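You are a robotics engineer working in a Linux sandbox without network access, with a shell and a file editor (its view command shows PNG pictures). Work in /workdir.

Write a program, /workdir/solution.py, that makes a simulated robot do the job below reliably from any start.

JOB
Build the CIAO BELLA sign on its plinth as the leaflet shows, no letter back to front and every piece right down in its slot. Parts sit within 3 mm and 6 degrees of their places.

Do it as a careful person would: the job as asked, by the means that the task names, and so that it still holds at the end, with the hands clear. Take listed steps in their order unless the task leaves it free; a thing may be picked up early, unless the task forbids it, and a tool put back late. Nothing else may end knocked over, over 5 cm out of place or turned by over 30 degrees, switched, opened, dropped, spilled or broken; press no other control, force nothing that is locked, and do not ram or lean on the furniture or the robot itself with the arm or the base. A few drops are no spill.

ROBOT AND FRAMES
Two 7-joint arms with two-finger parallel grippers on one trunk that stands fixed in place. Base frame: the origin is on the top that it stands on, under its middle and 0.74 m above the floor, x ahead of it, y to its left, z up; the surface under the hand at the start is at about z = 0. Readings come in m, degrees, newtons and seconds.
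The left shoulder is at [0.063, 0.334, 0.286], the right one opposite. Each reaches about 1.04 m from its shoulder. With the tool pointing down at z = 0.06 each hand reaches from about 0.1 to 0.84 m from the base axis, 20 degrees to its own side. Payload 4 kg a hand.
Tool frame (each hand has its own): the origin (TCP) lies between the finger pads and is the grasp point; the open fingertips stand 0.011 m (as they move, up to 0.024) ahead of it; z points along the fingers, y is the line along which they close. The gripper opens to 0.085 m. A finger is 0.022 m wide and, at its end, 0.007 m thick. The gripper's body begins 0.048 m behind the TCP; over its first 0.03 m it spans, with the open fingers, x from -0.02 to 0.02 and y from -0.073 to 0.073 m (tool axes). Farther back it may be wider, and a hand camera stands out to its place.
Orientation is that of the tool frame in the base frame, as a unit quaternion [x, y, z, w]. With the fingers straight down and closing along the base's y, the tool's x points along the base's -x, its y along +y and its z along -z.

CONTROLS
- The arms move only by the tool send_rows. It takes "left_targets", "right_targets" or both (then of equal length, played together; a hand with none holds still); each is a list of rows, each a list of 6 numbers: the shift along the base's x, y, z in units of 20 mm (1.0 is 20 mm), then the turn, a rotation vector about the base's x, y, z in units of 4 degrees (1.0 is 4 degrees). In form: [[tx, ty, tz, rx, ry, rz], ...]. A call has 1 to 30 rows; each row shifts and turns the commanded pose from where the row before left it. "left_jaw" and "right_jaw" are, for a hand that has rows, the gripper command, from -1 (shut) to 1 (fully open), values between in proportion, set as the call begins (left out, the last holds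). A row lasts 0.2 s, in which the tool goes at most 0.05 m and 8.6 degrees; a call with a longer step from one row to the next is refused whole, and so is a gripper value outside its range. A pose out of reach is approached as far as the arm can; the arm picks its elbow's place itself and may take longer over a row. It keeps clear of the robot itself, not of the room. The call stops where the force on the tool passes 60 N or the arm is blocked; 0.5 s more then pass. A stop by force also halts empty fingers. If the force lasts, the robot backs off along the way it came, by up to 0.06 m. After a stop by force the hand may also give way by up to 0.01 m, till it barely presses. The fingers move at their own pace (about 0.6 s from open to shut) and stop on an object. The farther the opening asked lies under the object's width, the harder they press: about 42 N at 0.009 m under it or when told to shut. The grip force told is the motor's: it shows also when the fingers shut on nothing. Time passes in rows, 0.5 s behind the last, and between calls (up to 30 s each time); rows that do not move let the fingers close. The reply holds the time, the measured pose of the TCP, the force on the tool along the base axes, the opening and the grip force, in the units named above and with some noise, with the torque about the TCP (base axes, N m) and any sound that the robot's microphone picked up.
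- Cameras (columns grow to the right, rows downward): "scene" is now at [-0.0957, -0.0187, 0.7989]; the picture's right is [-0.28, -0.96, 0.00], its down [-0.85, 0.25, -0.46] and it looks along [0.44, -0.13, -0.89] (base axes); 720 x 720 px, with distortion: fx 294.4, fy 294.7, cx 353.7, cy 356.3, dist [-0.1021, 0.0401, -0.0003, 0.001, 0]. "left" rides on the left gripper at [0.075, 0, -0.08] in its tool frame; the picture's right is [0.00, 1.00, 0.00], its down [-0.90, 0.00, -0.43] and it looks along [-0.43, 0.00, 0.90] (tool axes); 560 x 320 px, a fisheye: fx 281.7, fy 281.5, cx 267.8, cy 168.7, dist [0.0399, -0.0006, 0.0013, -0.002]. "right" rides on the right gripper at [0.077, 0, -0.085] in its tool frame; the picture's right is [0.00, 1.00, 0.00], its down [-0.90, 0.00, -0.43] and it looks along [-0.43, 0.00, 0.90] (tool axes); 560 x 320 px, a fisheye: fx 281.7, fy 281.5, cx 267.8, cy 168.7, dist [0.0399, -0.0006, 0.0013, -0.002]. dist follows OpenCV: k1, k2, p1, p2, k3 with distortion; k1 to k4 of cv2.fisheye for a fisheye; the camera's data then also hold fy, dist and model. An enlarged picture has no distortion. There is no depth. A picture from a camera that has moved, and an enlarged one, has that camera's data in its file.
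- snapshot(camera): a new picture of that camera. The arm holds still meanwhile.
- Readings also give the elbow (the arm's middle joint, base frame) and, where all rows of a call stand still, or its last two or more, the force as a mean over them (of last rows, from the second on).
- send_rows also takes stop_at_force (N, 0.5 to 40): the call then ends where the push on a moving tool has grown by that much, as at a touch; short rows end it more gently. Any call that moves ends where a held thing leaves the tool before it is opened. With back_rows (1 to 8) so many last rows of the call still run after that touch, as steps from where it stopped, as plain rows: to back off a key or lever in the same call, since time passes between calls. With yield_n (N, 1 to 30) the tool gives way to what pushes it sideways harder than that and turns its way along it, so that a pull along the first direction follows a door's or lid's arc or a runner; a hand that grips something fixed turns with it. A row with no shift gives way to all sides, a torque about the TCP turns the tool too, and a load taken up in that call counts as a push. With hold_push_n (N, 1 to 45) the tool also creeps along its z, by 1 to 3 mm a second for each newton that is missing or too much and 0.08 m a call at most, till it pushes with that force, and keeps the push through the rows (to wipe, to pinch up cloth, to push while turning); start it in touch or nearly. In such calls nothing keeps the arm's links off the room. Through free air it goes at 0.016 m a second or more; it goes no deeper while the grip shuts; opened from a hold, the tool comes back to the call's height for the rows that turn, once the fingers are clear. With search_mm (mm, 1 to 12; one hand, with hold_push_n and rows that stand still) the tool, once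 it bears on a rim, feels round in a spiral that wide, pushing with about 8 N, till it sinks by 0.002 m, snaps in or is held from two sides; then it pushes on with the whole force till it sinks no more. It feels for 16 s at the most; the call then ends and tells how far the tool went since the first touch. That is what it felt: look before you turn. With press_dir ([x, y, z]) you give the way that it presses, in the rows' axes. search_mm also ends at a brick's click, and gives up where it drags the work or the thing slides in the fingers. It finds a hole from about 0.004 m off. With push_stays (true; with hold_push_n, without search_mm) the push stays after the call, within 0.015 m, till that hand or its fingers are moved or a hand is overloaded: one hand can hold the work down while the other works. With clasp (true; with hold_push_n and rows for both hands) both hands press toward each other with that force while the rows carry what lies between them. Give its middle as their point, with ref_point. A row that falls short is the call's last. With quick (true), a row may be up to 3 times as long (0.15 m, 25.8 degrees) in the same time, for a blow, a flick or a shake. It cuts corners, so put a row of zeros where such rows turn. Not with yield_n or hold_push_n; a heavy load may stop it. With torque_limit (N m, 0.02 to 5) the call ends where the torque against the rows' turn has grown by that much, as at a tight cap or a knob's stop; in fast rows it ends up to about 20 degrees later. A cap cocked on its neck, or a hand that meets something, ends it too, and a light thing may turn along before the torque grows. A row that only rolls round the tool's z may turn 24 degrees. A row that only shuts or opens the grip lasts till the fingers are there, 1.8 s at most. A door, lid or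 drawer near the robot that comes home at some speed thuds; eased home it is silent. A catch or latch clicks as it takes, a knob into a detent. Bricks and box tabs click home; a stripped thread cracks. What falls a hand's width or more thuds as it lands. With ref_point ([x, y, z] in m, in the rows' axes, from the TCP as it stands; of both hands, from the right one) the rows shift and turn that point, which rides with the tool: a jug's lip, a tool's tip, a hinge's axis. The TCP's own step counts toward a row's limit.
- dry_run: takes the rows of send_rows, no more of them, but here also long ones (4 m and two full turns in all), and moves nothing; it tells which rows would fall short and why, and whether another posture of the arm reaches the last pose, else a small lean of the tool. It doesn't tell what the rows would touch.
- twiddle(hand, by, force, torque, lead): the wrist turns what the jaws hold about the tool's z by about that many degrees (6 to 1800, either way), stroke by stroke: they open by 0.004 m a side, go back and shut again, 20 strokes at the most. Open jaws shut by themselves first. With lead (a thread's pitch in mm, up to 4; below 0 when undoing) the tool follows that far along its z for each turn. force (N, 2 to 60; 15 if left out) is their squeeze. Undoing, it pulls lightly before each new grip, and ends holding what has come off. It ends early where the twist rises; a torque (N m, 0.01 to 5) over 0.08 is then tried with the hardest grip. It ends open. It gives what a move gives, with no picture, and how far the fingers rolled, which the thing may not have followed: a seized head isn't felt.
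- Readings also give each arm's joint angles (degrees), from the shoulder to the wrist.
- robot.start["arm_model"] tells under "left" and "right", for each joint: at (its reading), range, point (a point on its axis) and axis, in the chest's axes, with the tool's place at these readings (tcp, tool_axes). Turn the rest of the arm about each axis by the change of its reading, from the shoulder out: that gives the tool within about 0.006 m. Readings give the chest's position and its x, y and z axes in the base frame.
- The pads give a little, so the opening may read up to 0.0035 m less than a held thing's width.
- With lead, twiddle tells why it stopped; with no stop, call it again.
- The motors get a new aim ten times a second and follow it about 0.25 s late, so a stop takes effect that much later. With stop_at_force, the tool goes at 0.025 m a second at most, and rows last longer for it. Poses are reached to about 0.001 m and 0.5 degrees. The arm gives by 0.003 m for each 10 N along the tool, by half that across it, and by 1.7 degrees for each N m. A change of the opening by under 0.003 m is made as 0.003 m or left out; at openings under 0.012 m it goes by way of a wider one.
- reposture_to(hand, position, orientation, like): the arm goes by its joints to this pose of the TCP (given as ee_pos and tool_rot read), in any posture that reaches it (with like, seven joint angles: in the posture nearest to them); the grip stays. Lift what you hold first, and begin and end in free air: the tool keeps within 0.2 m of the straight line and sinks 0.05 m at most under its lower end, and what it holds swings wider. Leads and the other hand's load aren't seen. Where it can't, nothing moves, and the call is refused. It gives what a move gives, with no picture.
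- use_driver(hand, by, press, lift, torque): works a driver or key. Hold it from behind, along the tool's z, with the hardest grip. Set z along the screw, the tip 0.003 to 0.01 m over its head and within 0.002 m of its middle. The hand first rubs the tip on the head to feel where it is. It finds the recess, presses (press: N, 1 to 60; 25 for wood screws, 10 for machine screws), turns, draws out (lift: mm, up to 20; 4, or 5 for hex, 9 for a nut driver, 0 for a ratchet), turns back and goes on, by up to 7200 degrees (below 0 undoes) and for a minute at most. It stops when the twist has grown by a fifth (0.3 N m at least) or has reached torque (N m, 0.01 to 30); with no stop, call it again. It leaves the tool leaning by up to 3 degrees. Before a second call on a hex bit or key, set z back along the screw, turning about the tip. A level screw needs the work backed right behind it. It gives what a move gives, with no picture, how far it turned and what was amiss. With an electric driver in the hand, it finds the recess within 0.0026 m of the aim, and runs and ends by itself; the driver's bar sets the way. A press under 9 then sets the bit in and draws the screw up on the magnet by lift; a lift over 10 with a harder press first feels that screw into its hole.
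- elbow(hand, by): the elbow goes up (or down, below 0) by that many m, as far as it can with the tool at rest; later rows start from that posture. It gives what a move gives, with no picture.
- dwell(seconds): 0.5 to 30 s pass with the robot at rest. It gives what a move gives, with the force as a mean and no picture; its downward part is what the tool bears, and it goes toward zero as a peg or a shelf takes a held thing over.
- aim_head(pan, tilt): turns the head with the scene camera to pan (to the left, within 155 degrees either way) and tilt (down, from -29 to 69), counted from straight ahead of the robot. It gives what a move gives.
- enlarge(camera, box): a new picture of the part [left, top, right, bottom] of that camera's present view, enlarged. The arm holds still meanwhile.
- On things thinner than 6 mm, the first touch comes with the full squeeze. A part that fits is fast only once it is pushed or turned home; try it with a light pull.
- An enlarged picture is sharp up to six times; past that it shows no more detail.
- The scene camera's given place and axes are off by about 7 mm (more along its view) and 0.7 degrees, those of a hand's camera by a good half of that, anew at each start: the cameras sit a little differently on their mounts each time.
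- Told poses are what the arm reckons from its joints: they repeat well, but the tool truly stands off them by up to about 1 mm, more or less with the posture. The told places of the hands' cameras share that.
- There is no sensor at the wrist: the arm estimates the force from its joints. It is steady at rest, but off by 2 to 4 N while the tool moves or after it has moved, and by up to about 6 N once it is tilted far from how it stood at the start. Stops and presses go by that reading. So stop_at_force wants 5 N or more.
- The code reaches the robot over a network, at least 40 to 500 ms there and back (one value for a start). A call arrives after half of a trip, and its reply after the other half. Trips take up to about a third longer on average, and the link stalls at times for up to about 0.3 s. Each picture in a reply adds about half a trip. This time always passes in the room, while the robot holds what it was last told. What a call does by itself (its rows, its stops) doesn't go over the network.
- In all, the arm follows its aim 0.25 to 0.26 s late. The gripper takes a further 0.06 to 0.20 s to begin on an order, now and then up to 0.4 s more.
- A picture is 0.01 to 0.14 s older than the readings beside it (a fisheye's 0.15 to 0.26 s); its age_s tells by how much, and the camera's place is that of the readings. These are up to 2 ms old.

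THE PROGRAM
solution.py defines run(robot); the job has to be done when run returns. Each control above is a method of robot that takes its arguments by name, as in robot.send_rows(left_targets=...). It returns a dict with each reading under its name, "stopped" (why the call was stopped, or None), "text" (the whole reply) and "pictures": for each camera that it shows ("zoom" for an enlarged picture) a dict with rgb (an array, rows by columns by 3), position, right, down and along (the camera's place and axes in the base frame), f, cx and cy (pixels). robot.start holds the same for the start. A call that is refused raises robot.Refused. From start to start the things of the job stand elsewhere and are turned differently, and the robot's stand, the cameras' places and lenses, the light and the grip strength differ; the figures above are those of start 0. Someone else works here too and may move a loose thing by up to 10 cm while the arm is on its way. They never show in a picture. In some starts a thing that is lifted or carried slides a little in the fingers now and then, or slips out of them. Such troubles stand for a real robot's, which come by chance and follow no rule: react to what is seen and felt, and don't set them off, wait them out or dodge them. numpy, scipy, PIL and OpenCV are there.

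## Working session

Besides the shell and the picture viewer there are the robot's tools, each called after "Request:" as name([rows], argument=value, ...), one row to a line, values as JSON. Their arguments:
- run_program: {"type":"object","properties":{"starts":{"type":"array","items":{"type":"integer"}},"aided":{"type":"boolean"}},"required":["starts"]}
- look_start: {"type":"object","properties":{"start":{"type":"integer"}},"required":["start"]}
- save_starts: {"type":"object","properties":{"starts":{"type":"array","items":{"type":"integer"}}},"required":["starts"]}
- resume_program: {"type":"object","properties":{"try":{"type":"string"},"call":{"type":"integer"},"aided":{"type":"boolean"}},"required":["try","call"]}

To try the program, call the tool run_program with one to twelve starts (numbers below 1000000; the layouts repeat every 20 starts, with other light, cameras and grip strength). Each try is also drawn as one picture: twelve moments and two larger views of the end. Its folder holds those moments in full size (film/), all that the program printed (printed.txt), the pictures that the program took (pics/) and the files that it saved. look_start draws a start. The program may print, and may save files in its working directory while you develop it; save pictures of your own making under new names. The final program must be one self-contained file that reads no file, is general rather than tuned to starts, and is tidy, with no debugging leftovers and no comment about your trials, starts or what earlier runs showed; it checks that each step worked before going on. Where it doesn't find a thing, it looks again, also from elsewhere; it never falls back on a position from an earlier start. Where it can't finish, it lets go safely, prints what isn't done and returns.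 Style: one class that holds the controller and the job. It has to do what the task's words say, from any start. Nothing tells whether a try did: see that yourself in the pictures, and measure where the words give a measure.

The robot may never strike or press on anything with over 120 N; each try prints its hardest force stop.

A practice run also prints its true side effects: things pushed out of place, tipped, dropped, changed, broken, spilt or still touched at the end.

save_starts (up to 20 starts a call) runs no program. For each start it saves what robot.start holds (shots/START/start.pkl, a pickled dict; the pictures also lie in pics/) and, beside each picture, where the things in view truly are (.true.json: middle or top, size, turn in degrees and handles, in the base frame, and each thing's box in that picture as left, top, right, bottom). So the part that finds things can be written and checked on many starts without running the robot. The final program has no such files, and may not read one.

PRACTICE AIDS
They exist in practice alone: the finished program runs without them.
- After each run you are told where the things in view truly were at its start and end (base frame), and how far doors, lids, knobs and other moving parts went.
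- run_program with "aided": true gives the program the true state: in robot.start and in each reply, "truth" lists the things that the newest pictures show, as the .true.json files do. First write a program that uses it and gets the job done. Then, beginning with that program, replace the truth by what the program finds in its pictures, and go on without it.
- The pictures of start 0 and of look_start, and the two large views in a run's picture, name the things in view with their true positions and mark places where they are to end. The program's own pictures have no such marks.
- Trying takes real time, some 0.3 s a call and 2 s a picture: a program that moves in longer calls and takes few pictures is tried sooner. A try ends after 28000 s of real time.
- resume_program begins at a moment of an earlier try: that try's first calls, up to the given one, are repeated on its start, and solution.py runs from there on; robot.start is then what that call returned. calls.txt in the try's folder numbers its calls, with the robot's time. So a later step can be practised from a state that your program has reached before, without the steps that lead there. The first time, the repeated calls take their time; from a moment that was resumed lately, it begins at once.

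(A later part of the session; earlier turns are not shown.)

Request:
run_program(starts=[81,82,83,85,86,87,89,90,91,93,94,95], aided=true)

```text
start 81: the program ran to its end; ended at 972 s after 472 calls; force stops 0; side effects: none; picture: runs/026_start81/film.png
truly, at the start (base frame, m): pink b letter middle [0.189, -0.354, 0.046], turned -101.0 degrees; pink e letter middle [0.201, 0.24, 0.046], turned 98.0 degrees; pink l letter middle [0.276, -0.301, 0.046], turned -101.0 degrees; pink l letter middle [0.266, 0.317, 0.046], turned 98.0 degrees; pink a letter middle [0.25, -0.434, 0.046], turned -101.0 degrees; wooden lemon middle [0.358, -0.447, 0.036], turned -147.0 degrees; blue c letter middle [0.275, 0.25, 0.046], turned 98.0 degrees; blue i letter middle [0.202, -0.287, 0.046], turned -101.0 degrees; blue a letter middle [0.183, 0.375, 0.046], turned -82.0 degrees; blue o letter middle [0.192, 0.307, 0.046], turned -82.0 degrees; wooden lemon middle [0.374, 0.28, 0.036], turned -108.0 degrees; leaflet middle [0.514, 0.052, 0.133], turned -89.0 degrees; stepped sign plinth middle [0.258, -0.01, 0.046], turned -90.0 degrees; slotted letter holder middle [0.226, -0.361, 0.011], turned -101.0 degrees; slotted letter holder middle [0.229, 0.312, 0.011], turned -82.0 degrees
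truly, at the end (base frame, m): pink b letter middle [0.225, 0.106, 0.05], turned -90.0 degrees; pink e letter middle [0.225, 0.048, 0.05], turned -91.0 degrees; pink l letter middle [0.225, -0.01, 0.05], turned -89.0 degrees; pink l letter middle [0.225, -0.068, 0.05], turned -90.0 degrees; pink a letter middle [0.225, -0.126, 0.05], turned -90.0 degrees; wooden lemon middle [0.287, -0.155, 0.112], turned 90.0 degrees; blue c letter middle [0.287, 0.077, 0.116], turned -90.0 degrees; blue i letter middle [0.287, 0.019, 0.116], turned -90.0 degrees; blue a letter middle [0.287, -0.039, 0.116], turned -89.0 degrees; blue o letter middle [0.287, -0.097, 0.116], turned -90.0 degrees; wooden lemon middle [0.287, 0.135, 0.112], turned 90.0 degrees; square green bottle middle [0.214, -0.885, 0.05], turned -70.0 degrees; slotted letter holder middle [0.226, -0.361, 0.011], turned -101.0 degrees; square yellow bottle middle [0.319, -0.885, 0.05], turned -82.0 degrees
Setback: the pink B slipped out of the fingers.
Setback: the pink L slipped out of the fingers.
Setback: the blue I slipped out of the fingers.
Setback: the blue A slipped out of the fingers.
The sign is built.
real 2322 s, cpu 270 s

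start 82: the program ran to its end; ended at 1046 s after 457 calls; force stops 0; side effects: none; picture: runs/026_start82/film.png
truly, at the start (base frame, m): pink b letter middle [0.347, -0.437, 0.046], turned -75.0 degrees; pink e letter middle [0.284, 0.256, 0.046], turned 70.0 degrees; pink l letter middle [0.403, -0.352, 0.046], turned -75.0 degrees; pink l letter middle [0.378, 0.294, 0.046], turned 70.0 degrees; pink a letter middle [0.437, -0.484, 0.046], turned -75.0 degrees; wooden lemon middle [0.186, -0.192, 0.036], turned 100.0 degrees; blue c letter middle [0.355, 0.23, 0.046], turned 70.0 degrees; blue i letter middle [0.33, -0.371, 0.046], turned -75.0 degrees; blue a letter middle [0.331, 0.384, 0.046], turned -110.0 degrees; blue o letter middle [0.308, 0.32, 0.046], turned -110.0 degrees; wooden lemon middle [0.217, 0.329, 0.036], turned -26.0 degrees; leaflet middle [0.605, 0.04, 0.133], turned -78.0 degrees; slotted letter holder middle [0.383, -0.427, 0.011], turned -75.0 degrees; stepped sign plinth middle [0.308, -0.06, 0.046], turned -90.0 degrees; slotted letter holder middle [0.343, 0.307, 0.011], turned -110.0 degrees
truly, at the end (base frame, m): pink b letter middle [0.275, 0.056, 0.05], turned -89.0 degrees; pink e letter middle [0.275, -0.002, 0.05], turned -90.0 degrees; pink l letter middle [0.275, -0.06, 0.05], turned -90.0 degrees; pink l letter middle [0.275, -0.118, 0.05], turned -90.0 degrees; pink a letter middle [0.275, -0.176, 0.05], turned -90.0 degrees; wooden lemon middle [0.337, 0.085, 0.112], turned -90.0 degrees; blue c letter middle [0.337, 0.027, 0.116], turned -90.0 degrees; blue i letter middle [0.337, -0.031, 0.116], turned -90.0 degrees; blue a letter middle [0.337, -0.089, 0.116], turned -90.0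 degrees; blue o letter middle [0.337, -0.147, 0.116], turned -90.0 degrees; wooden lemon middle [0.337, -0.205, 0.112], turned 90.0 degrees; slotted letter holder middle [0.382, -0.427, 0.011], turned -75.0 degrees
Setback: the pink B slipped out of the fingers.
Setback: the pink E slipped out of the fingers.
Setback: the blue I slipped out of the fingers.
The sign is built.
real 2441 s, cpu 364 s

start 83: the program ran to its end; ended at 1131 s after 546 calls; force stops 0; side effects: none; picture: runs/026_start83/film.png
truly, at the start (base frame, m): pink b letter middle [0.373, -0.526, 0.046], turned -77.0 degrees; pink e letter middle [0.251, 0.092, 0.046], turned 91.0 degrees; pink l letter middle [0.432, -0.443, 0.046], turned -77.0 degrees; pink l letter middle [0.326, 0.161, 0.046], turned 91.0 degrees; pink a letter middle [0.462, -0.576, 0.046], turned -77.0 degrees; wooden lemon middle [0.414, -0.181, 0.036], turned -138.0 degrees; blue c letter middle [0.326, 0.093, 0.046], turned 91.0 degrees; blue i letter middle [0.358, -0.46, 0.046], turned -77.0 degrees; blue a letter middle [0.25, 0.228, 0.046], turned -89.0 degrees; blue o letter middle [0.251, 0.16, 0.046], turned -89.0 degrees; wooden lemon middle [0.159, 0.264, 0.036], turned 106.0 degrees; leaflet middle [0.617, -0.092, 0.133], turned -95.0 degrees; slotted letter holder middle [0.41, -0.518, 0.011], turned -77.0 degrees; stepped sign plinth middle [0.308, -0.16, 0.046], turned -90.0 degrees
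truly, at the end (base frame, m): pink b letter middle [0.275, -0.044, 0.05], turned -90.0 degrees; pink e letter middle [0.275, -0.102, 0.05], turned -90.0 degrees; pink l letter middle [0.275, -0.16, 0.05], turned -90.0 degrees; pink l letter middle [0.275, -0.218, 0.05], turned -90.0 degrees; pink a letter middle [0.275, -0.276, 0.05], turned -90.0 degrees; wooden lemon middle [0.337, -0.015, 0.112], turned 90.0 degrees; blue c letter middle [0.337, -0.073, 0.116], turned -90.0 degrees; blue i letter middle [0.337, -0.131, 0.116], turned -90.0 degrees; blue a letter middle [0.337, -0.189, 0.116], turned -90.0 degrees; blue o letter middle [0.337, -0.247, 0.116], turned -91.0 degrees; wooden lemon middle [0.337, -0.305, 0.112], turned 90.0 degrees; slotted letter holder middle [0.409, -0.518, 0.011], turned -77.0 degrees
Setback: the pink B slipped out of the fingers.
Setback: the pink E slipped out of the fingers.
Setback: the pink L slipped out of the fingers.
Setback: the pink L slipped out of the fingers.
Setback: the pink L is not between the fingers as it should be.
The sign is built.
real 2659 s, cpu 364 s

start 85: the program ran to its end; ended at 1214 s after 558 calls; force stops 0; side effects: none; picture: runs/026_start85/film.png
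truly, at the start (base frame, m): pink b letter middle [0.3, -0.294, 0.046], turned -103.0 degrees; pink e letter middle [0.297, 0.306, 0.046], turned 73.0 degrees; pink l letter middle [0.389, -0.245, 0.046], turned -103.0 degrees; pink l letter middle [0.389, 0.349, 0.046], turned 73.0 degrees; pink a letter middle [0.357, -0.378, 0.046], turned -103.0 degrees; wooden lemon middle [0.114, -0.178, 0.036], turned -140.0 degrees; blue c letter middle [0.369, 0.284, 0.046], turned 73.0 degrees; blue i letter middle [0.316, -0.228, 0.046], turned -103.0 degrees; blue a letter middle [0.338, 0.436, 0.046], turned -107.0 degrees; blue o letter middle [0.318, 0.371, 0.046], turned -107.0 degrees; wooden lemon middle [0.204, 0.336, 0.036], turned 141.0 degrees; leaflet middle [0.609, -0.045, 0.133], turned -98.0 degrees; stepped sign plinth middle [0.308, 0.04, 0.046], turned -90.0 degrees; slotted letter holder middle [0.337, -0.303, 0.011], turned -103.0 degrees; slotted letter holder middle [0.353, 0.36, 0.011], turned -107.0 degrees
truly, at the end (base frame, m): pink b letter middle [0.275, 0.156, 0.05], turned -90.0 degrees; pink e letter middle [0.275, 0.098, 0.05], turned -90.0 degrees; pink l letter middle [0.275, -0.018, 0.05], turned -90.0 degrees; pink l letter middle [0.275, 0.04, 0.05], turned -90.0 degrees; pink a letter middle [0.275, -0.076, 0.05], turned -90.0 degrees; wooden lemon middle [0.337, 0.185, 0.112], turned 90.0 degrees; blue c letter middle [0.337, 0.127, 0.116], turned -90.0 degrees; blue i letter middle [0.337, 0.069, 0.116], turned -90.0 degrees; blue a letter middle [0.337, 0.011, 0.116], turned -90.0 degrees; blue o letter middle [0.337, -0.047, 0.116], turned -90.0 degrees; wooden lemon middle [0.337, -0.105, 0.112], turned 90.0 degrees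; square green bottle middle [0.264, -0.835, 0.05], turned -70.0 degrees; square yellow bottle middle [0.369, -0.835, 0.05], turned -82.0 degrees; square blue bottle middle [0.264, -0.925, 0.05], turned -102.0 degrees
Setback: the pink L slipped out of the fingers.
Setback: the blue C slipped out of the fingers.
Setback: the yellow lemon slipped out of the fingers.
Setback: the yellow lemon is not where it was.
The sign is built.
real 2748 s, cpu 439 s

start 86: the program ran to its end; ended at 1119 s after 506 calls; force stops 0; side effects: none; picture: runs/026_start86/film.png
truly, at the start (base frame, m): pink b letter middle [0.26, -0.571, 0.046], turned -74.0 degrees; pink e letter middle [0.275, 0.091, 0.046], turned 75.0 degrees; pink l letter middle [0.314, -0.485, 0.046], turned -74.0 degrees; pink l letter middle [0.365, 0.137, 0.046], turned 75.0 degrees; pink a letter middle [0.351, -0.616, 0.046], turned -74.0 degrees; wooden lemon middle [0.083, -0.421, 0.036], turned -169.0 degrees; blue c letter middle [0.347, 0.071, 0.046], turned 75.0 degrees; blue i letter middle [0.242, -0.505, 0.046], turned -74.0 degrees; blue a letter middle [0.31, 0.222, 0.046], turned -105.0 degrees; blue o letter middle [0.293, 0.156, 0.046], turned -105.0 degrees; wooden lemon middle [0.068, 0.175, 0.036], turned -20.0 degrees; leaflet middle [0.571, -0.157, 0.133], turned -85.0 degrees; slotted letter holder middle [0.297, -0.561, 0.011], turned -74.0 degrees; square green bottle middle [0.214, -1.085, 0.05], turned -70.0 degrees; square yellow bottle middle [0.319, -1.085, 0.05], turned -82.0 degrees; stepped sign plinth middle [0.258, -0.21, 0.046], turned -90.0 degrees
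truly, at the end (base frame, m): pink b letter middle [0.225, -0.094, 0.05], turned -90.0 degrees; pink e letter middle [0.225, -0.152, 0.05], turned -90.0 degrees; pink l letter middle [0.225, -0.268, 0.05], turned -90.0 degrees; pink l letter middle [0.225, -0.21, 0.05], turned -90.0 degrees; pink a letter middle [0.225, -0.326, 0.05], turned -90.0 degrees; wooden lemon middle [0.287, -0.355, 0.112], turned 90.0 degrees; blue c letter middle [0.287, -0.123, 0.116], turned -90.0 degrees; blue i letter middle [0.287, -0.181, 0.116], turned -90.0 degrees; blue a letter middle [0.287, -0.239, 0.116], turned -90.0 degrees; blue o letter middle [0.287, -0.297, 0.116], turned -90.0 degrees; wooden lemon middle [0.287, -0.065, 0.112], turned 90.0 degrees; slotted letter holder middle [0.297, -0.561, 0.011], turned -75.0 degrees
Setback: the pink B slipped out of the fingers.
Setback: the pink E slipped out of the fingers.
Setback: the pink L slipped out of the fingers.
Setback: the yellow lemon slipped out of the fingers.
The sign is built.
real 2373 s, cpu 279 s

start 87: the program ran to its end; ended at 1191 s after 620 calls; force stops 0; side effects: none; picture: runs/026_start87/film.png
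truly, at the start (base frame, m): pink b letter middle [0.225, -0.42, 0.046], turned -87.0 degrees; pink e letter middle [0.191, 0.248, 0.046], turned 89.0 degrees; pink l letter middle [0.297, -0.349, 0.046], turned -87.0 degrees; pink l letter middle [0.267, 0.315, 0.046], turned 89.0 degrees; pink a letter middle [0.304, -0.485, 0.046], turned -87.0 degrees; wooden lemon middle [0.41, -0.095, 0.036], turned -176.0 degrees; blue c letter middle [0.266, 0.247, 0.046], turned 89.0 degrees; blue i letter middle [0.222, -0.353, 0.046], turned -87.0 degrees; blue a letter middle [0.193, 0.384, 0.046], turned -91.0 degrees; blue o letter middle [0.192, 0.316, 0.046], turned -91.0 degrees; wooden lemon middle [0.393, 0.312, 0.036], turned 70.0 degrees; leaflet middle [0.58, -0.159, 0.133], turned -88.0 degrees; stepped sign plinth middle [0.258, -0.06, 0.046], turned -90.0 degrees; slotted letter holder middle [0.263, -0.419, 0.011], turned -87.0 degrees; slotted letter holder middle [0.23, 0.316, 0.011], turned -91.0 degrees
truly, at the end (base frame, m): pink b letter middle [0.225, 0.056, 0.05], turned -90.0 degrees; pink e letter middle [0.225, -0.002, 0.05], turned -90.0 degrees; pink l letter middle [0.225, -0.118, 0.05], turned -90.0 degrees; pink l letter middle [0.225, -0.06, 0.05], turned -90.0 degrees; pink a letter middle [0.225, -0.176, 0.05], turned -90.0 degrees; wooden lemon middle [0.287, 0.085, 0.112], turned 90.0 degrees; blue c letter middle [0.287, 0.027, 0.116], turned -90.0 degrees; blue i letter middle [0.287, -0.031, 0.116], turned -90.0 degrees; blue a letter middle [0.287, -0.089, 0.116], turned -90.0 degrees; blue o letter middle [0.287, -0.147, 0.116], turned -90.0 degrees; wooden lemon middle [0.287, -0.205, 0.112], turned -90.0 degrees; slotted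 letter holder middle [0.263, -0.419, 0.011], turned -87.0 degrees; square green bottle middle [0.214, -0.935, 0.05], turned -70.0 degrees
Setback: the pink E slipped out of the fingers.
Setback: the pink E slipped out of the fingers.
Setback: the pink L slipped out of the fingers.
Setback: the pink L slipped out of the fingers.
Setback: the blue I slipped out of the fingers.
The sign is built.
real 2706 s, cpu 326 s

start 89: the program ran to its end; ended at 1343 s after 632 calls; force stops 0; side effects: none; picture: runs/026_start89/film.png
truly, at the start (base frame, m): pink b letter middle [0.315, -0.385, 0.046], turned -86.0 degrees; pink e letter middle [0.304, 0.219, 0.046], turned 88.0 degrees; pink l letter middle [0.385, -0.312, 0.046], turned -86.0 degrees; pink l letter middle [0.382, 0.284, 0.046], turned 88.0 degrees; pink a letter middle [0.394, -0.447, 0.046], turned -86.0 degrees; wooden lemon middle [0.518, -0.519, 0.036], turned -146.0 degrees; blue c letter middle [0.379, 0.216, 0.046], turned 88.0 degrees; blue i letter middle [0.31, -0.317, 0.046], turned -86.0 degrees; blue a letter middle [0.309, 0.355, 0.046], turned -92.0 degrees; blue o letter middle [0.307, 0.287, 0.046], turned -92.0 degrees; wooden lemon middle [0.114, 0.142, 0.036], turned -32.0 degrees; stepped sign plinth middle [0.308, -0.06, 0.046], turned -90.0 degrees; leaflet middle [0.574, -0.027, 0.133], turned -97.0 degrees; slotted letter holder middle [0.352, -0.382, 0.011], turned -86.0 degrees; slotted letter holder middle [0.344, 0.285, 0.011], turned -92.0 degrees
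truly, at the end (base frame, m): pink b letter middle [0.294, -0.262, 0.033], turned -138.0 degrees; pink e letter middle [0.275, -0.002, 0.05], turned -90.0 degrees; pink l letter middle [0.275, -0.118, 0.05], turned -91.0 degrees; pink l letter middle [0.275, -0.06, 0.05], turned -90.0 degrees; pink a letter middle [0.275, -0.176, 0.05], turned -90.0 degrees; wooden lemon middle [0.337, -0.205, 0.112], turned 90.0 degrees; blue c letter middle [0.337, 0.027, 0.116], turned -90.0 degrees; blue i letter middle [0.337, -0.031, 0.116], turned -90.0 degrees; blue a letter middle [0.337, -0.089, 0.116], turned -90.0 degrees; blue o letter middle [0.337, -0.147, 0.116], turned -90.0 degrees; wooden lemon middle [0.337, 0.085, 0.112], turned -90.0 degrees; slotted letter holder middle [0.352, -0.382, 0.011], turned -86.0 degrees
Setback: the pink B slipped out of the fingers.
Setback: no hand can get at the pink B.
Setback: no hand can get at the pink B.
Setback: no hand can get at the pink B.
Setback: no hand can get at the pink B.
Setback: no hand can get at the pink B.
Setback: the pink E slipped out of the fingers.
Setback: the pink L slipped out of the fingers.
Setback: the pink L slipped out of the fingers.
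Setback: the yellow lemon slipped out of the fingers.
Not done: the pink B in slot 1 of the low step.
real 2991 s, cpu 517 s

start 90: the program ran to its end; ended at 977 s after 425 calls; force stops 0; side effects: none; picture: runs/026_start90/film.png
truly, at the start (base frame, m): pink b letter middle [0.373, -0.484, 0.046], turned -85.0 degrees; pink e letter middle [0.22, 0.215, 0.046], turned 61.0 degrees; pink l letter middle [0.442, -0.41, 0.046], turned -85.0 degrees; pink l letter middle [0.319, 0.238, 0.046], turned 61.0 degrees; pink a letter middle [0.453, -0.545, 0.046], turned -85.0 degrees; wooden lemon middle [0.237, -0.47, 0.036], turned -15.0 degrees; blue c letter middle [0.286, 0.179, 0.046], turned 61.0 degrees; blue i letter middle [0.367, -0.416, 0.046], turned -85.0 degrees; blue a letter middle [0.286, 0.334, 0.046], turned -119.0 degrees; blue o letter middle [0.253, 0.274, 0.046], turned -119.0 degrees; wooden lemon middle [0.412, 0.0, 0.036], turned 166.0 degrees; slotted letter holder middle [0.41, -0.481, 0.011], turned -85.0 degrees; leaflet middle [0.583, -0.069, 0.133], turned -93.0 degrees; stepped sign plinth middle [0.308, -0.11, 0.046], turned -90.0 degrees
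truly, at the end (base frame, m): pink b letter middle [0.275, 0.006, 0.05], turned -90.0 degrees; pink e letter middle [0.275, -0.052, 0.05], turned -90.0 degrees; pink l letter middle [0.275, -0.11, 0.05], turned -90.0 degrees; pink l letter middle [0.275, -0.168, 0.05], turned -90.0 degrees; pink a letter middle [0.275, -0.226, 0.05], turned -90.0 degrees; wooden lemon middle [0.337, -0.255, 0.112], turned 90.0 degrees; blue c letter middle [0.337, -0.023, 0.116], turned -90.0 degrees; blue i letter middle [0.337, -0.081, 0.116], turned -90.0 degrees; blue a letter middle [0.337, -0.139, 0.116], turned -90.0 degrees; blue o letter middle [0.337, -0.197, 0.116], turned -90.0 degrees; wooden lemon middle [0.337, 0.035, 0.112], turned -90.0 degrees; slotted letter holder middle [0.41, -0.481, 0.011], turned -85.0 degrees
Setback: the pink E slipped out of the fingers.
Setback: the pink E is not between the fingers as it should be.
Setback: the yellow lemon slipped out of the fingers.
The sign is built.
real 2353 s, cpu 323 s

start 91: the program ran to its end; ended at 934 s after 451 calls; force stops 0; side effects: none; picture: runs/026_start91/film.png
truly, at the start (base frame, m): pink b letter middle [0.301, -0.293, 0.046], turned -88.0 degrees; pink e letter middle [0.209, 0.309, 0.046], turned 113.0 degrees; pink l letter middle [0.374, -0.223, 0.046], turned -88.0 degrees; pink l letter middle [0.252, 0.401, 0.046], turned 113.0 degrees; pink a letter middle [0.377, -0.359, 0.046], turned -88.0 degrees; wooden lemon middle [0.443, -0.074, 0.036], turned -26.0 degrees; blue c letter middle [0.278, 0.338, 0.046], turned 113.0 degrees; blue i letter middle [0.299, -0.225, 0.046], turned -88.0 degrees; blue a letter middle [0.156, 0.434, 0.046], turned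 -67.0 degrees; blue o letter middle [0.183, 0.372, 0.046], turned -67.0 degrees; wooden lemon middle [0.171, 0.101, 0.036], turned -168.0 degrees; stepped sign plinth middle [0.308, 0.04, 0.046], turned -90.0 degrees; leaflet middle [0.617, -0.015, 0.133], turned -89.0 degrees; slotted letter holder middle [0.338, -0.292, 0.011], turned -88.0 degrees; slotted letter holder middle [0.217, 0.386, 0.011], turned -67.0 degrees
truly, at the end (base frame, m): pink b letter middle [0.275, 0.156, 0.05], turned -90.0 degrees; pink e letter middle [0.275, 0.098, 0.05], turned -90.0 degrees; pink l letter middle [0.275, 0.04, 0.05], turned -90.0 degrees; pink l letter middle [0.275, -0.018, 0.05], turned -91.0 degrees; pink a letter middle [0.275, -0.076, 0.05], turned -90.0 degrees; wooden lemon middle [0.337, 0.185, 0.112], turned -89.0 degrees; blue c letter middle [0.337, 0.127, 0.116], turned -89.0 degrees; blue i letter middle [0.337, 0.069, 0.116], turned -90.0 degrees; blue a letter middle [0.337, 0.011, 0.116], turned -90.0 degrees; blue o letter middle [0.337, -0.047, 0.116], turned -90.0 degrees; wooden lemon middle [0.337, -0.105, 0.112], turned 89.0 degrees; square green bottle middle [0.264, -0.835, 0.05], turned -70.0 degrees; slotted letter holder middle [0.217, 0.386, 0.011], turned -67.0 degrees; square yellow bottle middle [0.369, -0.835, 0.05], turned -82.0 degrees; square blue bottle middle [0.264, -0.925, 0.05], turned -102.0 degrees
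Setback: the blue I slipped out of the fingers.
Setback: the yellow lemon slipped out of the fingers.
The sign is built.
real 2281 s, cpu 316 s

start 93: the program ran to its end; ended at 1144 s after 588 calls; force stops 0; side effects: none; picture: runs/026_start93/film.png
truly, at the start (base frame, m): pink b letter middle [0.227, -0.258, 0.046], turned -83.0 degrees; pink e letter middle [0.243, 0.397, 0.046], turned 86.0 degrees; pink l letter middle [0.293, -0.181, 0.046], turned -83.0 degrees; pink l letter middle [0.323, 0.459, 0.046], turned 86.0 degrees; pink a letter middle [0.31, -0.316, 0.046], turned -83.0 degrees; wooden lemon middle [0.161, -0.008, 0.036], turned -117.0 degrees; blue c letter middle [0.318, 0.392, 0.046], turned 86.0 degrees; blue i letter middle [0.218, -0.191, 0.046], turned -83.0 degrees; blue a letter middle [0.253, 0.533, 0.046], turned -94.0 degrees; blue o letter middle [0.248, 0.465, 0.046], turned -94.0 degrees; wooden lemon middle [0.416, 0.521, 0.036], turned 169.0 degrees; leaflet middle [0.536, -0.039, 0.133], turned -81.0 degrees; stepped sign plinth middle [0.308, 0.09, 0.046], turned -90.0 degrees; slotted letter holder middle [0.286, 0.462, 0.011], turned -94.0 degrees; slotted letter holder middle [0.264, -0.253, 0.011], turned -83.0 degrees
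truly, at the end (base frame, m): pink b letter middle [0.275, 0.206, 0.05], turned -89.0 degrees; pink e letter middle [0.275, 0.148, 0.05], turned -90.0 degrees; pink l letter middle [0.275, 0.09, 0.05], turned -90.0 degrees; pink l letter middle [0.275, 0.032, 0.05], turned -90.0 degrees; pink a letter middle [0.275, -0.026, 0.05], turned -90.0 degrees; wooden lemon middle [0.337, -0.055, 0.112], turned 90.0 degrees; blue c letter middle [0.337, 0.177, 0.116], turned -90.0 degrees; blue i letter middle [0.337, 0.119, 0.116], turned -90.0 degrees; blue a letter middle [0.337, 0.061, 0.116], turned -90.0 degrees; blue o letter middle [0.337, 0.003, 0.116], turned -90.0 degrees; wooden lemon middle [0.337, 0.235, 0.112], turned -89.0 degrees; square green bottle middle [0.264, -0.785, 0.05], turned -70.0 degrees; slotted letter holder middle [0.286, 0.462, 0.011], turned -94.0 degrees; square yellow bottle middle [0.369, -0.785, 0.05], turned -82.0 degrees; square blue bottle middle [0.264, -0.875, 0.05], turned -102.0 degrees; square pink bottle middle [0.369, -0.875, 0.05], turned -87.0 degrees
Setback: the pink B slipped out of the fingers.
Setback: the pink E slipped out of the fingers.
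Setback: the pink L slipped out of the fingers.
Setback: the pink L slipped out of the fingers.
Setback: the pink L slipped out of the fingers.
The sign is built.
real 2719 s, cpu 380 s

start 94: the program ran to its end; ended at 1378 s after 684 calls; force stops 0; side effects: none; picture: runs/026_start94/film.png
truly, at the start (base frame, m): pink b letter middle [0.22, -0.431, 0.046], turned -85.0 degrees; pink e letter middle [0.159, 0.198, 0.046], turned 83.0 degrees; pink l letter middle [0.289, -0.357, 0.046], turned -85.0 degrees; pink l letter middle [0.242, 0.256, 0.046], turned 83.0 degrees; pink a letter middle [0.3, -0.493, 0.046], turned -85.0 degrees; wooden lemon middle [0.145, -0.456, 0.036], turned 46.0 degrees; blue c letter middle [0.234, 0.189, 0.046], turned 83.0 degrees; blue i letter middle [0.214, -0.364, 0.046], turned -85.0 degrees; blue a letter middle [0.176, 0.333, 0.046], turned -97.0 degrees; blue o letter middle [0.168, 0.265, 0.046], turned -97.0 degrees; wooden lemon middle [0.387, 0.143, 0.036], turned 77.0 degrees; leaflet middle [0.552, -0.07, 0.133], turned -97.0 degrees; slotted letter holder middle [0.257, -0.428, 0.011], turned -85.0 degrees; stepped sign plinth middle [0.258, -0.11, 0.046], turned -90.0 degrees
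truly, at the end (base frame, m): pink b letter middle [0.225, 0.006, 0.05], turned -91.0 degrees; pink e letter middle [0.225, -0.052, 0.05], turned -90.0 degrees; pink l letter middle [0.225, -0.168, 0.05], turned -90.0 degrees; pink l letter middle [0.225, -0.11, 0.05], turned -90.0 degrees; pink a letter middle [0.225, -0.226, 0.05], turned -89.0 degrees; wooden lemon middle [0.287, -0.255, 0.112], turned 90.0 degrees; blue c letter middle [0.287, -0.023, 0.116], turned -90.0 degrees; blue i letter middle [0.287, -0.081, 0.116], turned -90.0 degrees; blue a letter middle [0.287, -0.139, 0.116], turned -90.0 degrees; blue o letter middle [0.287, -0.197, 0.116], turned 90.0 degrees; wooden lemon middle [0.287, 0.035, 0.112], turned -90.0 degrees; slotted letter holder middle [0.258, -0.429, 0.011], turned -85.0 degrees
Setback: the pink L slipped out of the fingers.
Setback: the pink A slipped out of the fingers.
Setback: the blue C slipped out of the fingers.
Setback: the blue C slipped out of the fingers.
Setback: the blue O slipped out of the fingers.
The sign is built.
real 2961 s, cpu 451 s

start 95: the program ran to its end; ended at 1128 s after 441 calls; force stops 0; side effects: none; picture: runs/026_start95/film.png
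truly, at the start (base frame, m): pink b letter middle [0.235, -0.326, 0.046], turned -98.0 degrees; pink e letter middle [0.203, 0.348, 0.046], turned 83.0 degrees; pink l letter middle [0.319, -0.27, 0.046], turned -98.0 degrees; pink l letter middle [0.285, 0.407, 0.046], turned 83.0 degrees; pink a letter middle [0.3, -0.404, 0.046], turned -98.0 degrees; wooden lemon middle [0.438, -0.273, 0.036], turned -23.0 degrees; blue c letter middle [0.277, 0.339, 0.046], turned 83.0 degrees; blue i letter middle [0.245, -0.259, 0.046], turned -98.0 degrees; blue a letter middle [0.219, 0.483, 0.046], turned -97.0 degrees; blue o letter middle [0.211, 0.416, 0.046], turned -97.0 degrees; wooden lemon middle [0.434, 0.405, 0.036], turned -42.0 degrees; leaflet middle [0.574, 0.105, 0.133], turned -82.0 degrees; stepped sign plinth middle [0.308, 0.04, 0.046], turned -90.0 degrees; slotted letter holder middle [0.273, -0.332, 0.011], turned -98.0 degrees; slotted letter holder middle [0.248, 0.411, 0.011], turned -97.0 degrees
truly, at the end (base frame, m): pink b letter middle [0.275, 0.156, 0.05], turned -90.0 degrees; pink e letter middle [0.275, 0.098, 0.05], turned -90.0 degrees; pink l letter middle [0.275, 0.04, 0.05], turned -90.0 degrees; pink l letter middle [0.275, -0.018, 0.05], turned -90.0 degrees; pink a letter middle [0.275, -0.076, 0.05], turned -90.0 degrees; wooden lemon middle [0.337, -0.105, 0.112], turned 90.0 degrees; blue c letter middle [0.337, 0.127, 0.116], turned -90.0 degrees; blue i letter middle [0.337, 0.069, 0.116], turned -90.0 degrees; blue a letter middle [0.337, 0.011, 0.116], turned 90.0 degrees; blue o letter middle [0.337, -0.047, 0.116], turned -90.0 degrees; wooden lemon middle [0.337, 0.185, 0.112], turned 90.0 degrees; square green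 bottle middle [0.264, -0.835, 0.05], turned -70.0 degrees; slotted letter holder middle [0.248, 0.411, 0.011], turned -97.0 degrees; square yellow bottle middle [0.369, -0.835, 0.05], turned -82.0 degrees; square blue bottle middle [0.264, -0.925, 0.05], turned -102.0 degrees; slotted letter holder middle [0.272, -0.332, 0.011], turned -98.0 degrees
Setback: the blue A slipped out of the fingers.
The sign is built.
real 2527 s, cpu 352 s
```

```bash
cd /workdir; cp -r src src_v7; grep -n "" runs/026_start89/log.txt | sed -n 20,90p | cut -c1-200
```

```text
20:[50 95s]   + scene 1 blue A (309.9 355.3 18.3 h88.1 l0.3) d0.08 s0.99  riv blue C 0.44 blue C 0.46
21:[51 95s]   + scene 1 blue I (312.9 -319.0 17.6 h94.1 l0.2) d0.09 s0.98  riv blue C 0.41 blue C 0.41
22:[52 95s]   + scene 1 blue O (306.5 286.3 20.8 h88.3 l0.2) d0.08 s0.99  riv blue C 0.30 blue C 0.31
23:[53 95s]   + scene 1 yellow lemon (518.4 -519.5 15.7 h33.2 l0.1) d0.10 s0.91  riv yellow lemon 0.58
24:[54 95s]   + scene 1 yellow lemon (113.1 140.3 16.6 h148.4 l0.0) d0.13 s0.93  riv
25:[56 95s] survey (486.0 -16.0 0.0 h-96.0 l0.0) 0.78
26:[59 130s] APPROACH True pink B (316.6 -385.8 20.1 h-85.8 l0.3) d0.06 s1.00 right lean 0 w16 cost 2.2 ('low', 0) [-22.  11. -12. 133.   4.  36. 101.]
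27:[60 130s]   loose pink B (314.7 -385.8 21.9 h-86.1 l0.1) d0.07 s1.00 moved [-0.1 -1.9  1.8]
28:[63 136s]   follow  off [-0.1  0.   0. ] F [0.2, 0.2, -0.9] w 0.016 23.0 1.6s
29:[66 140s] DROP pink B (305.7 -285.6 153.3 h-86.9 l0.4)
30:[68 144s]   forget pink B (295.0 -166.3 153.3 h-88.1 l0.3) d0.07 s1.00
31:[68 144s] Setback: the pink B slipped out of the fingers.
32:[72 147s] survey (486.0 -16.0 0.0 h-96.0 l0.0) 0.78
33:[73 147s] TRUTH pink b letter [0.295, -0.261, 0.034] -144.0
34:[74 147s]   rec upright scene 74 [ 0.295 -0.26   0.03 ] pink B h35 l0 d0.59 | pink B h72 l0 d0.59 | pink A h79 l0 d0.59
35:[74 147s]   rec fallen scene 74 [ 0.295 -0.26   0.03 ] pink B h-145 l91 d0.15 | pink B h34 l90 d0.29 | pink B h71 l0 d0.61
36:[74 147s] ADOPT scene 1 pink B (321.4 -289.9 10.2 h-144.9 l90.7) d0.15 s0.72  riv pink B 0.29 pink B 0.59
37:[74 147s] plans 0 cpu 2 pink B (321.4 -289.9 10.2 h-144.9 l90.7) d0.15 s0.72
38:[77 165s] APPROACH True pink L (386.1 -312.2 20.4 h-86.9 l0.2) d0.12 s1.00 right lean 0 w16 cost 2.4 (500.0 -330.0 16.0 h0.0 l0.0) [ 11.  17.   7. 123.  -3.  40. -89.]
39:[78 165s]   loose pink L (384.0 -312.0 21.9 h-86.3 l0.1) d0.05 s1.00 moved [-0.3 -2.1  1.5]
40:[81 171s]   follow  off [-0.1  0.2 -0.5] F [-0.4, -0.9, -0.2] w 0.016 23.2 1.7s
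41:[86 176s]   held d0.15 slid [-1.  -1.5  1.1] [-0.3 -0.   0.1] 
42:[88 181s]   follow 7 STOP off [ 0.2 -0.1  5.6] F [-0.4, 0.3, -0.2] w 0.016 24.0 2.3s
43:[90 181s]   held d0.17 slid [ 0.5  0.2 -0.3] [ 0.2 -0.1  0.1] 
44:[96 189s] survey (486.0 -16.0 0.0 h-96.0 l0.0) 0.78
45:[96 189s] plans 0 cpu 2 pink B (321.4 -289.9 10.2 h-144.9 l90.7) d0.15 s0.72
46:[99 204s] APPROACH True blue I (312.9 -319.0 17.6 h94.1 l0.2) d0.09 s0.98 right lean 0 w16 cost 3.2 (260.0 -570.0 16.0 h30.0 l0.0) [ -4.  10.  -8. 135.   2.  35.  89.]
47:[100 204s]   loose blue I (310.0 -318.9 21.9 h94.4 l0.0) d0.17 s0.91 moved [0.3 2.9 4.3]
48:[103 210s]   follow  off [ 0.  -0.1 -0.4] F [0.4, 0.0, 0.3] w 0.016 24.0 1.4s
49:[108 215s]   held d0.20 slid [ 0.2 -0.6 -0.9] [-0.1 -0.2 -0.1] 
50:[110 223s]   follow 7 STOP off [0.5 0.8 3.7] F [-0.9, 0.6, 0.0] w 0.016 23.5 2.5s
51:[112 223s]   held d0.20 slid [-0.6 -0.5 -0.6] [ 0.  -0.1  0.1] 
52:[118 232s] survey (486.0 -16.0 0.0 h-96.0 l0.0) 0.78
53:[118 232s] plans 0 cpu 1 pink B (321.4 -289.9 10.2 h-144.9 l90.7) d0.15 s0.72
54:[118 232s] Setback: no hand can get at the pink B.
55:[120 232s] survey (486.0 -16.0 0.0 h-96.0 l0.0) 0.78
56:[120 232s] plans 0 cpu 1 pink B (321.4 -289.9 10.2 h-144.9 l90.7) d0.15 s0.72
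57:[120 232s] Setback: no hand can get at the pink B.
58:[122 232s] survey (486.0 -16.0 0.0 h-96.0 l0.0) 0.78
59:[122 232s] plans 0 cpu 1 pink B (321.4 -289.9 10.2 h-144.9 l90.7) d0.15 s0.72
60:[122 232s] Setback: no hand can get at the pink B.
61:[124 232s] survey (486.0 -16.0 0.0 h-96.0 l0.0) 0.78
62:[124 232s] plans 0 cpu 2 pink B (321.4 -289.9 10.2 h-144.9 l90.7) d0.15 s0.72
63:[124 232s] Setback: no hand can get at the pink B.
64:[126 232s] survey (486.0 -16.0 0.0 h-96.0 l0.0) 0.78
65:[126 232s] plans 0 cpu 2 pink B (321.4 -289.9 10.2 h-144.9 l90.7) d0.15 s0.72
66:[126 232s] Setback: no hand can get at the pink B.
67:[128 232s] survey (486.0 -16.0 0.0 h-96.0 l0.0) 0.78
68:[131 280s] reposture right True [ 47.  54. -43.  67.  36.  72.   0.] -> [66. 46.  0. 68.  0. 65. 22.]
69:[132 280s] APPROACH True pink E (305.2 218.3 19.3 h88.1 l0.5) d0.13 s1.00 right lean 1 w16 cost 1.7 ('low', 1) [65. 46. -1. 68.  2. 65. 22.]
70:[133 280s]   loose pink E (303.7 217.3 21.9 h87.3 l0.1) d0.06 s1.00 moved [-1.1  1.4  2.7]
71:[136 286s]   follow  off [-0.1 -0.4  0.2] F [-0.9, -0.4, 0.4] w 0.016 23.6 1.5s
72:[139 292s] DROP pink E (308.8 131.7 128.5 h14.4 l0.4)
73:[141 294s]   forget pink E (305.5 102.8 128.7 h-9.5 l0.3) d0.06 s1.00
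74:[141 294s] Setback: the pink E slipped out of the fingers.
75:[144 305s] reposture right True [  48.  -40.   65.   99.   35.   98. -107.] -> [-65.   0.   0.  98.   0.  82. -59.]
76:[146 305s] survey (486.0 -16.0 0.0 h-96.0 l0.0) 0.78
77:[147 305s] TRUTH pink e letter [0.145, 0.29, 0.009] -133.0
78:[148 305s]   rec upright scene 148 [0.153 0.277 0.03 ] pink L h92 l0 d0.67 | pink B h-24 l0 d0.71 | pink E h-23 l0 d0.72
79:[148 305s]   rec fallen scene 148 [0.153 0.277 0.03 ] pink E h-132 l91 d0.11 | pink E h142 l94 d0.49 | pink E h-133 l90 d0.60
80:[148 305s] ADOPT scene 1 pink E (126.5 304.9 8.3 h-132.3 l91.3) d0.11 s1.00  riv pink E 0.49 pink E 0.60
81:[148 305s] no way right
82:[148 305s] plans 2 cpu 7 pink E (126.5 304.9 8.3 h-132.3 l91.3) d0.11 s1.00
83:[152 334s] reposture right True [ 27.  76. -63.  90.  10.  24.  81.] -> [ 59.  56.   0.  92. -80.  56. 142.]
84:[153 334s] APPROACH True pink E (126.5 304.9 8.3 h-132.3 l91.3) d0.11 s1.00 right lean 56 w50 cost 9.5 (500.0 390.0 16.0 h0.0 l0.0) [ 57.  56.  -3.  91. -78.  54. 142.]
85:[154 334s]   loose pink E (127.2 305.1 9.5 h-132.6 l91.2) d0.06 s0.69 moved [-0.7 -1.2  0.4]
86:[157 340s]   follow  off [-0.2 -0.2  0.2] F [-4.0, -0.8, -2.6] w 0.05 24.2 1.4s
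87:[162 354s] reposture right True [  62.   68.   44.   41.  -72.   63. -115.] -> [  50.   65.    0.   40.  -29.   51. -126.]
88:[164 354s]   held d0.19 slid [-1.1 -0.7 -0. ] [ 4.1 -0.4  0. ] 
89:[166 362s]   follow 7  off [0.2 1.3 5. ] F [-2.0, -1.5, 4.0] w 0.05 24.0 2.2s
90:[168 362s]   held d0.20 slid [-0.1  2.  -0.9] [ 0.4 -0.3 -0.3] 
```

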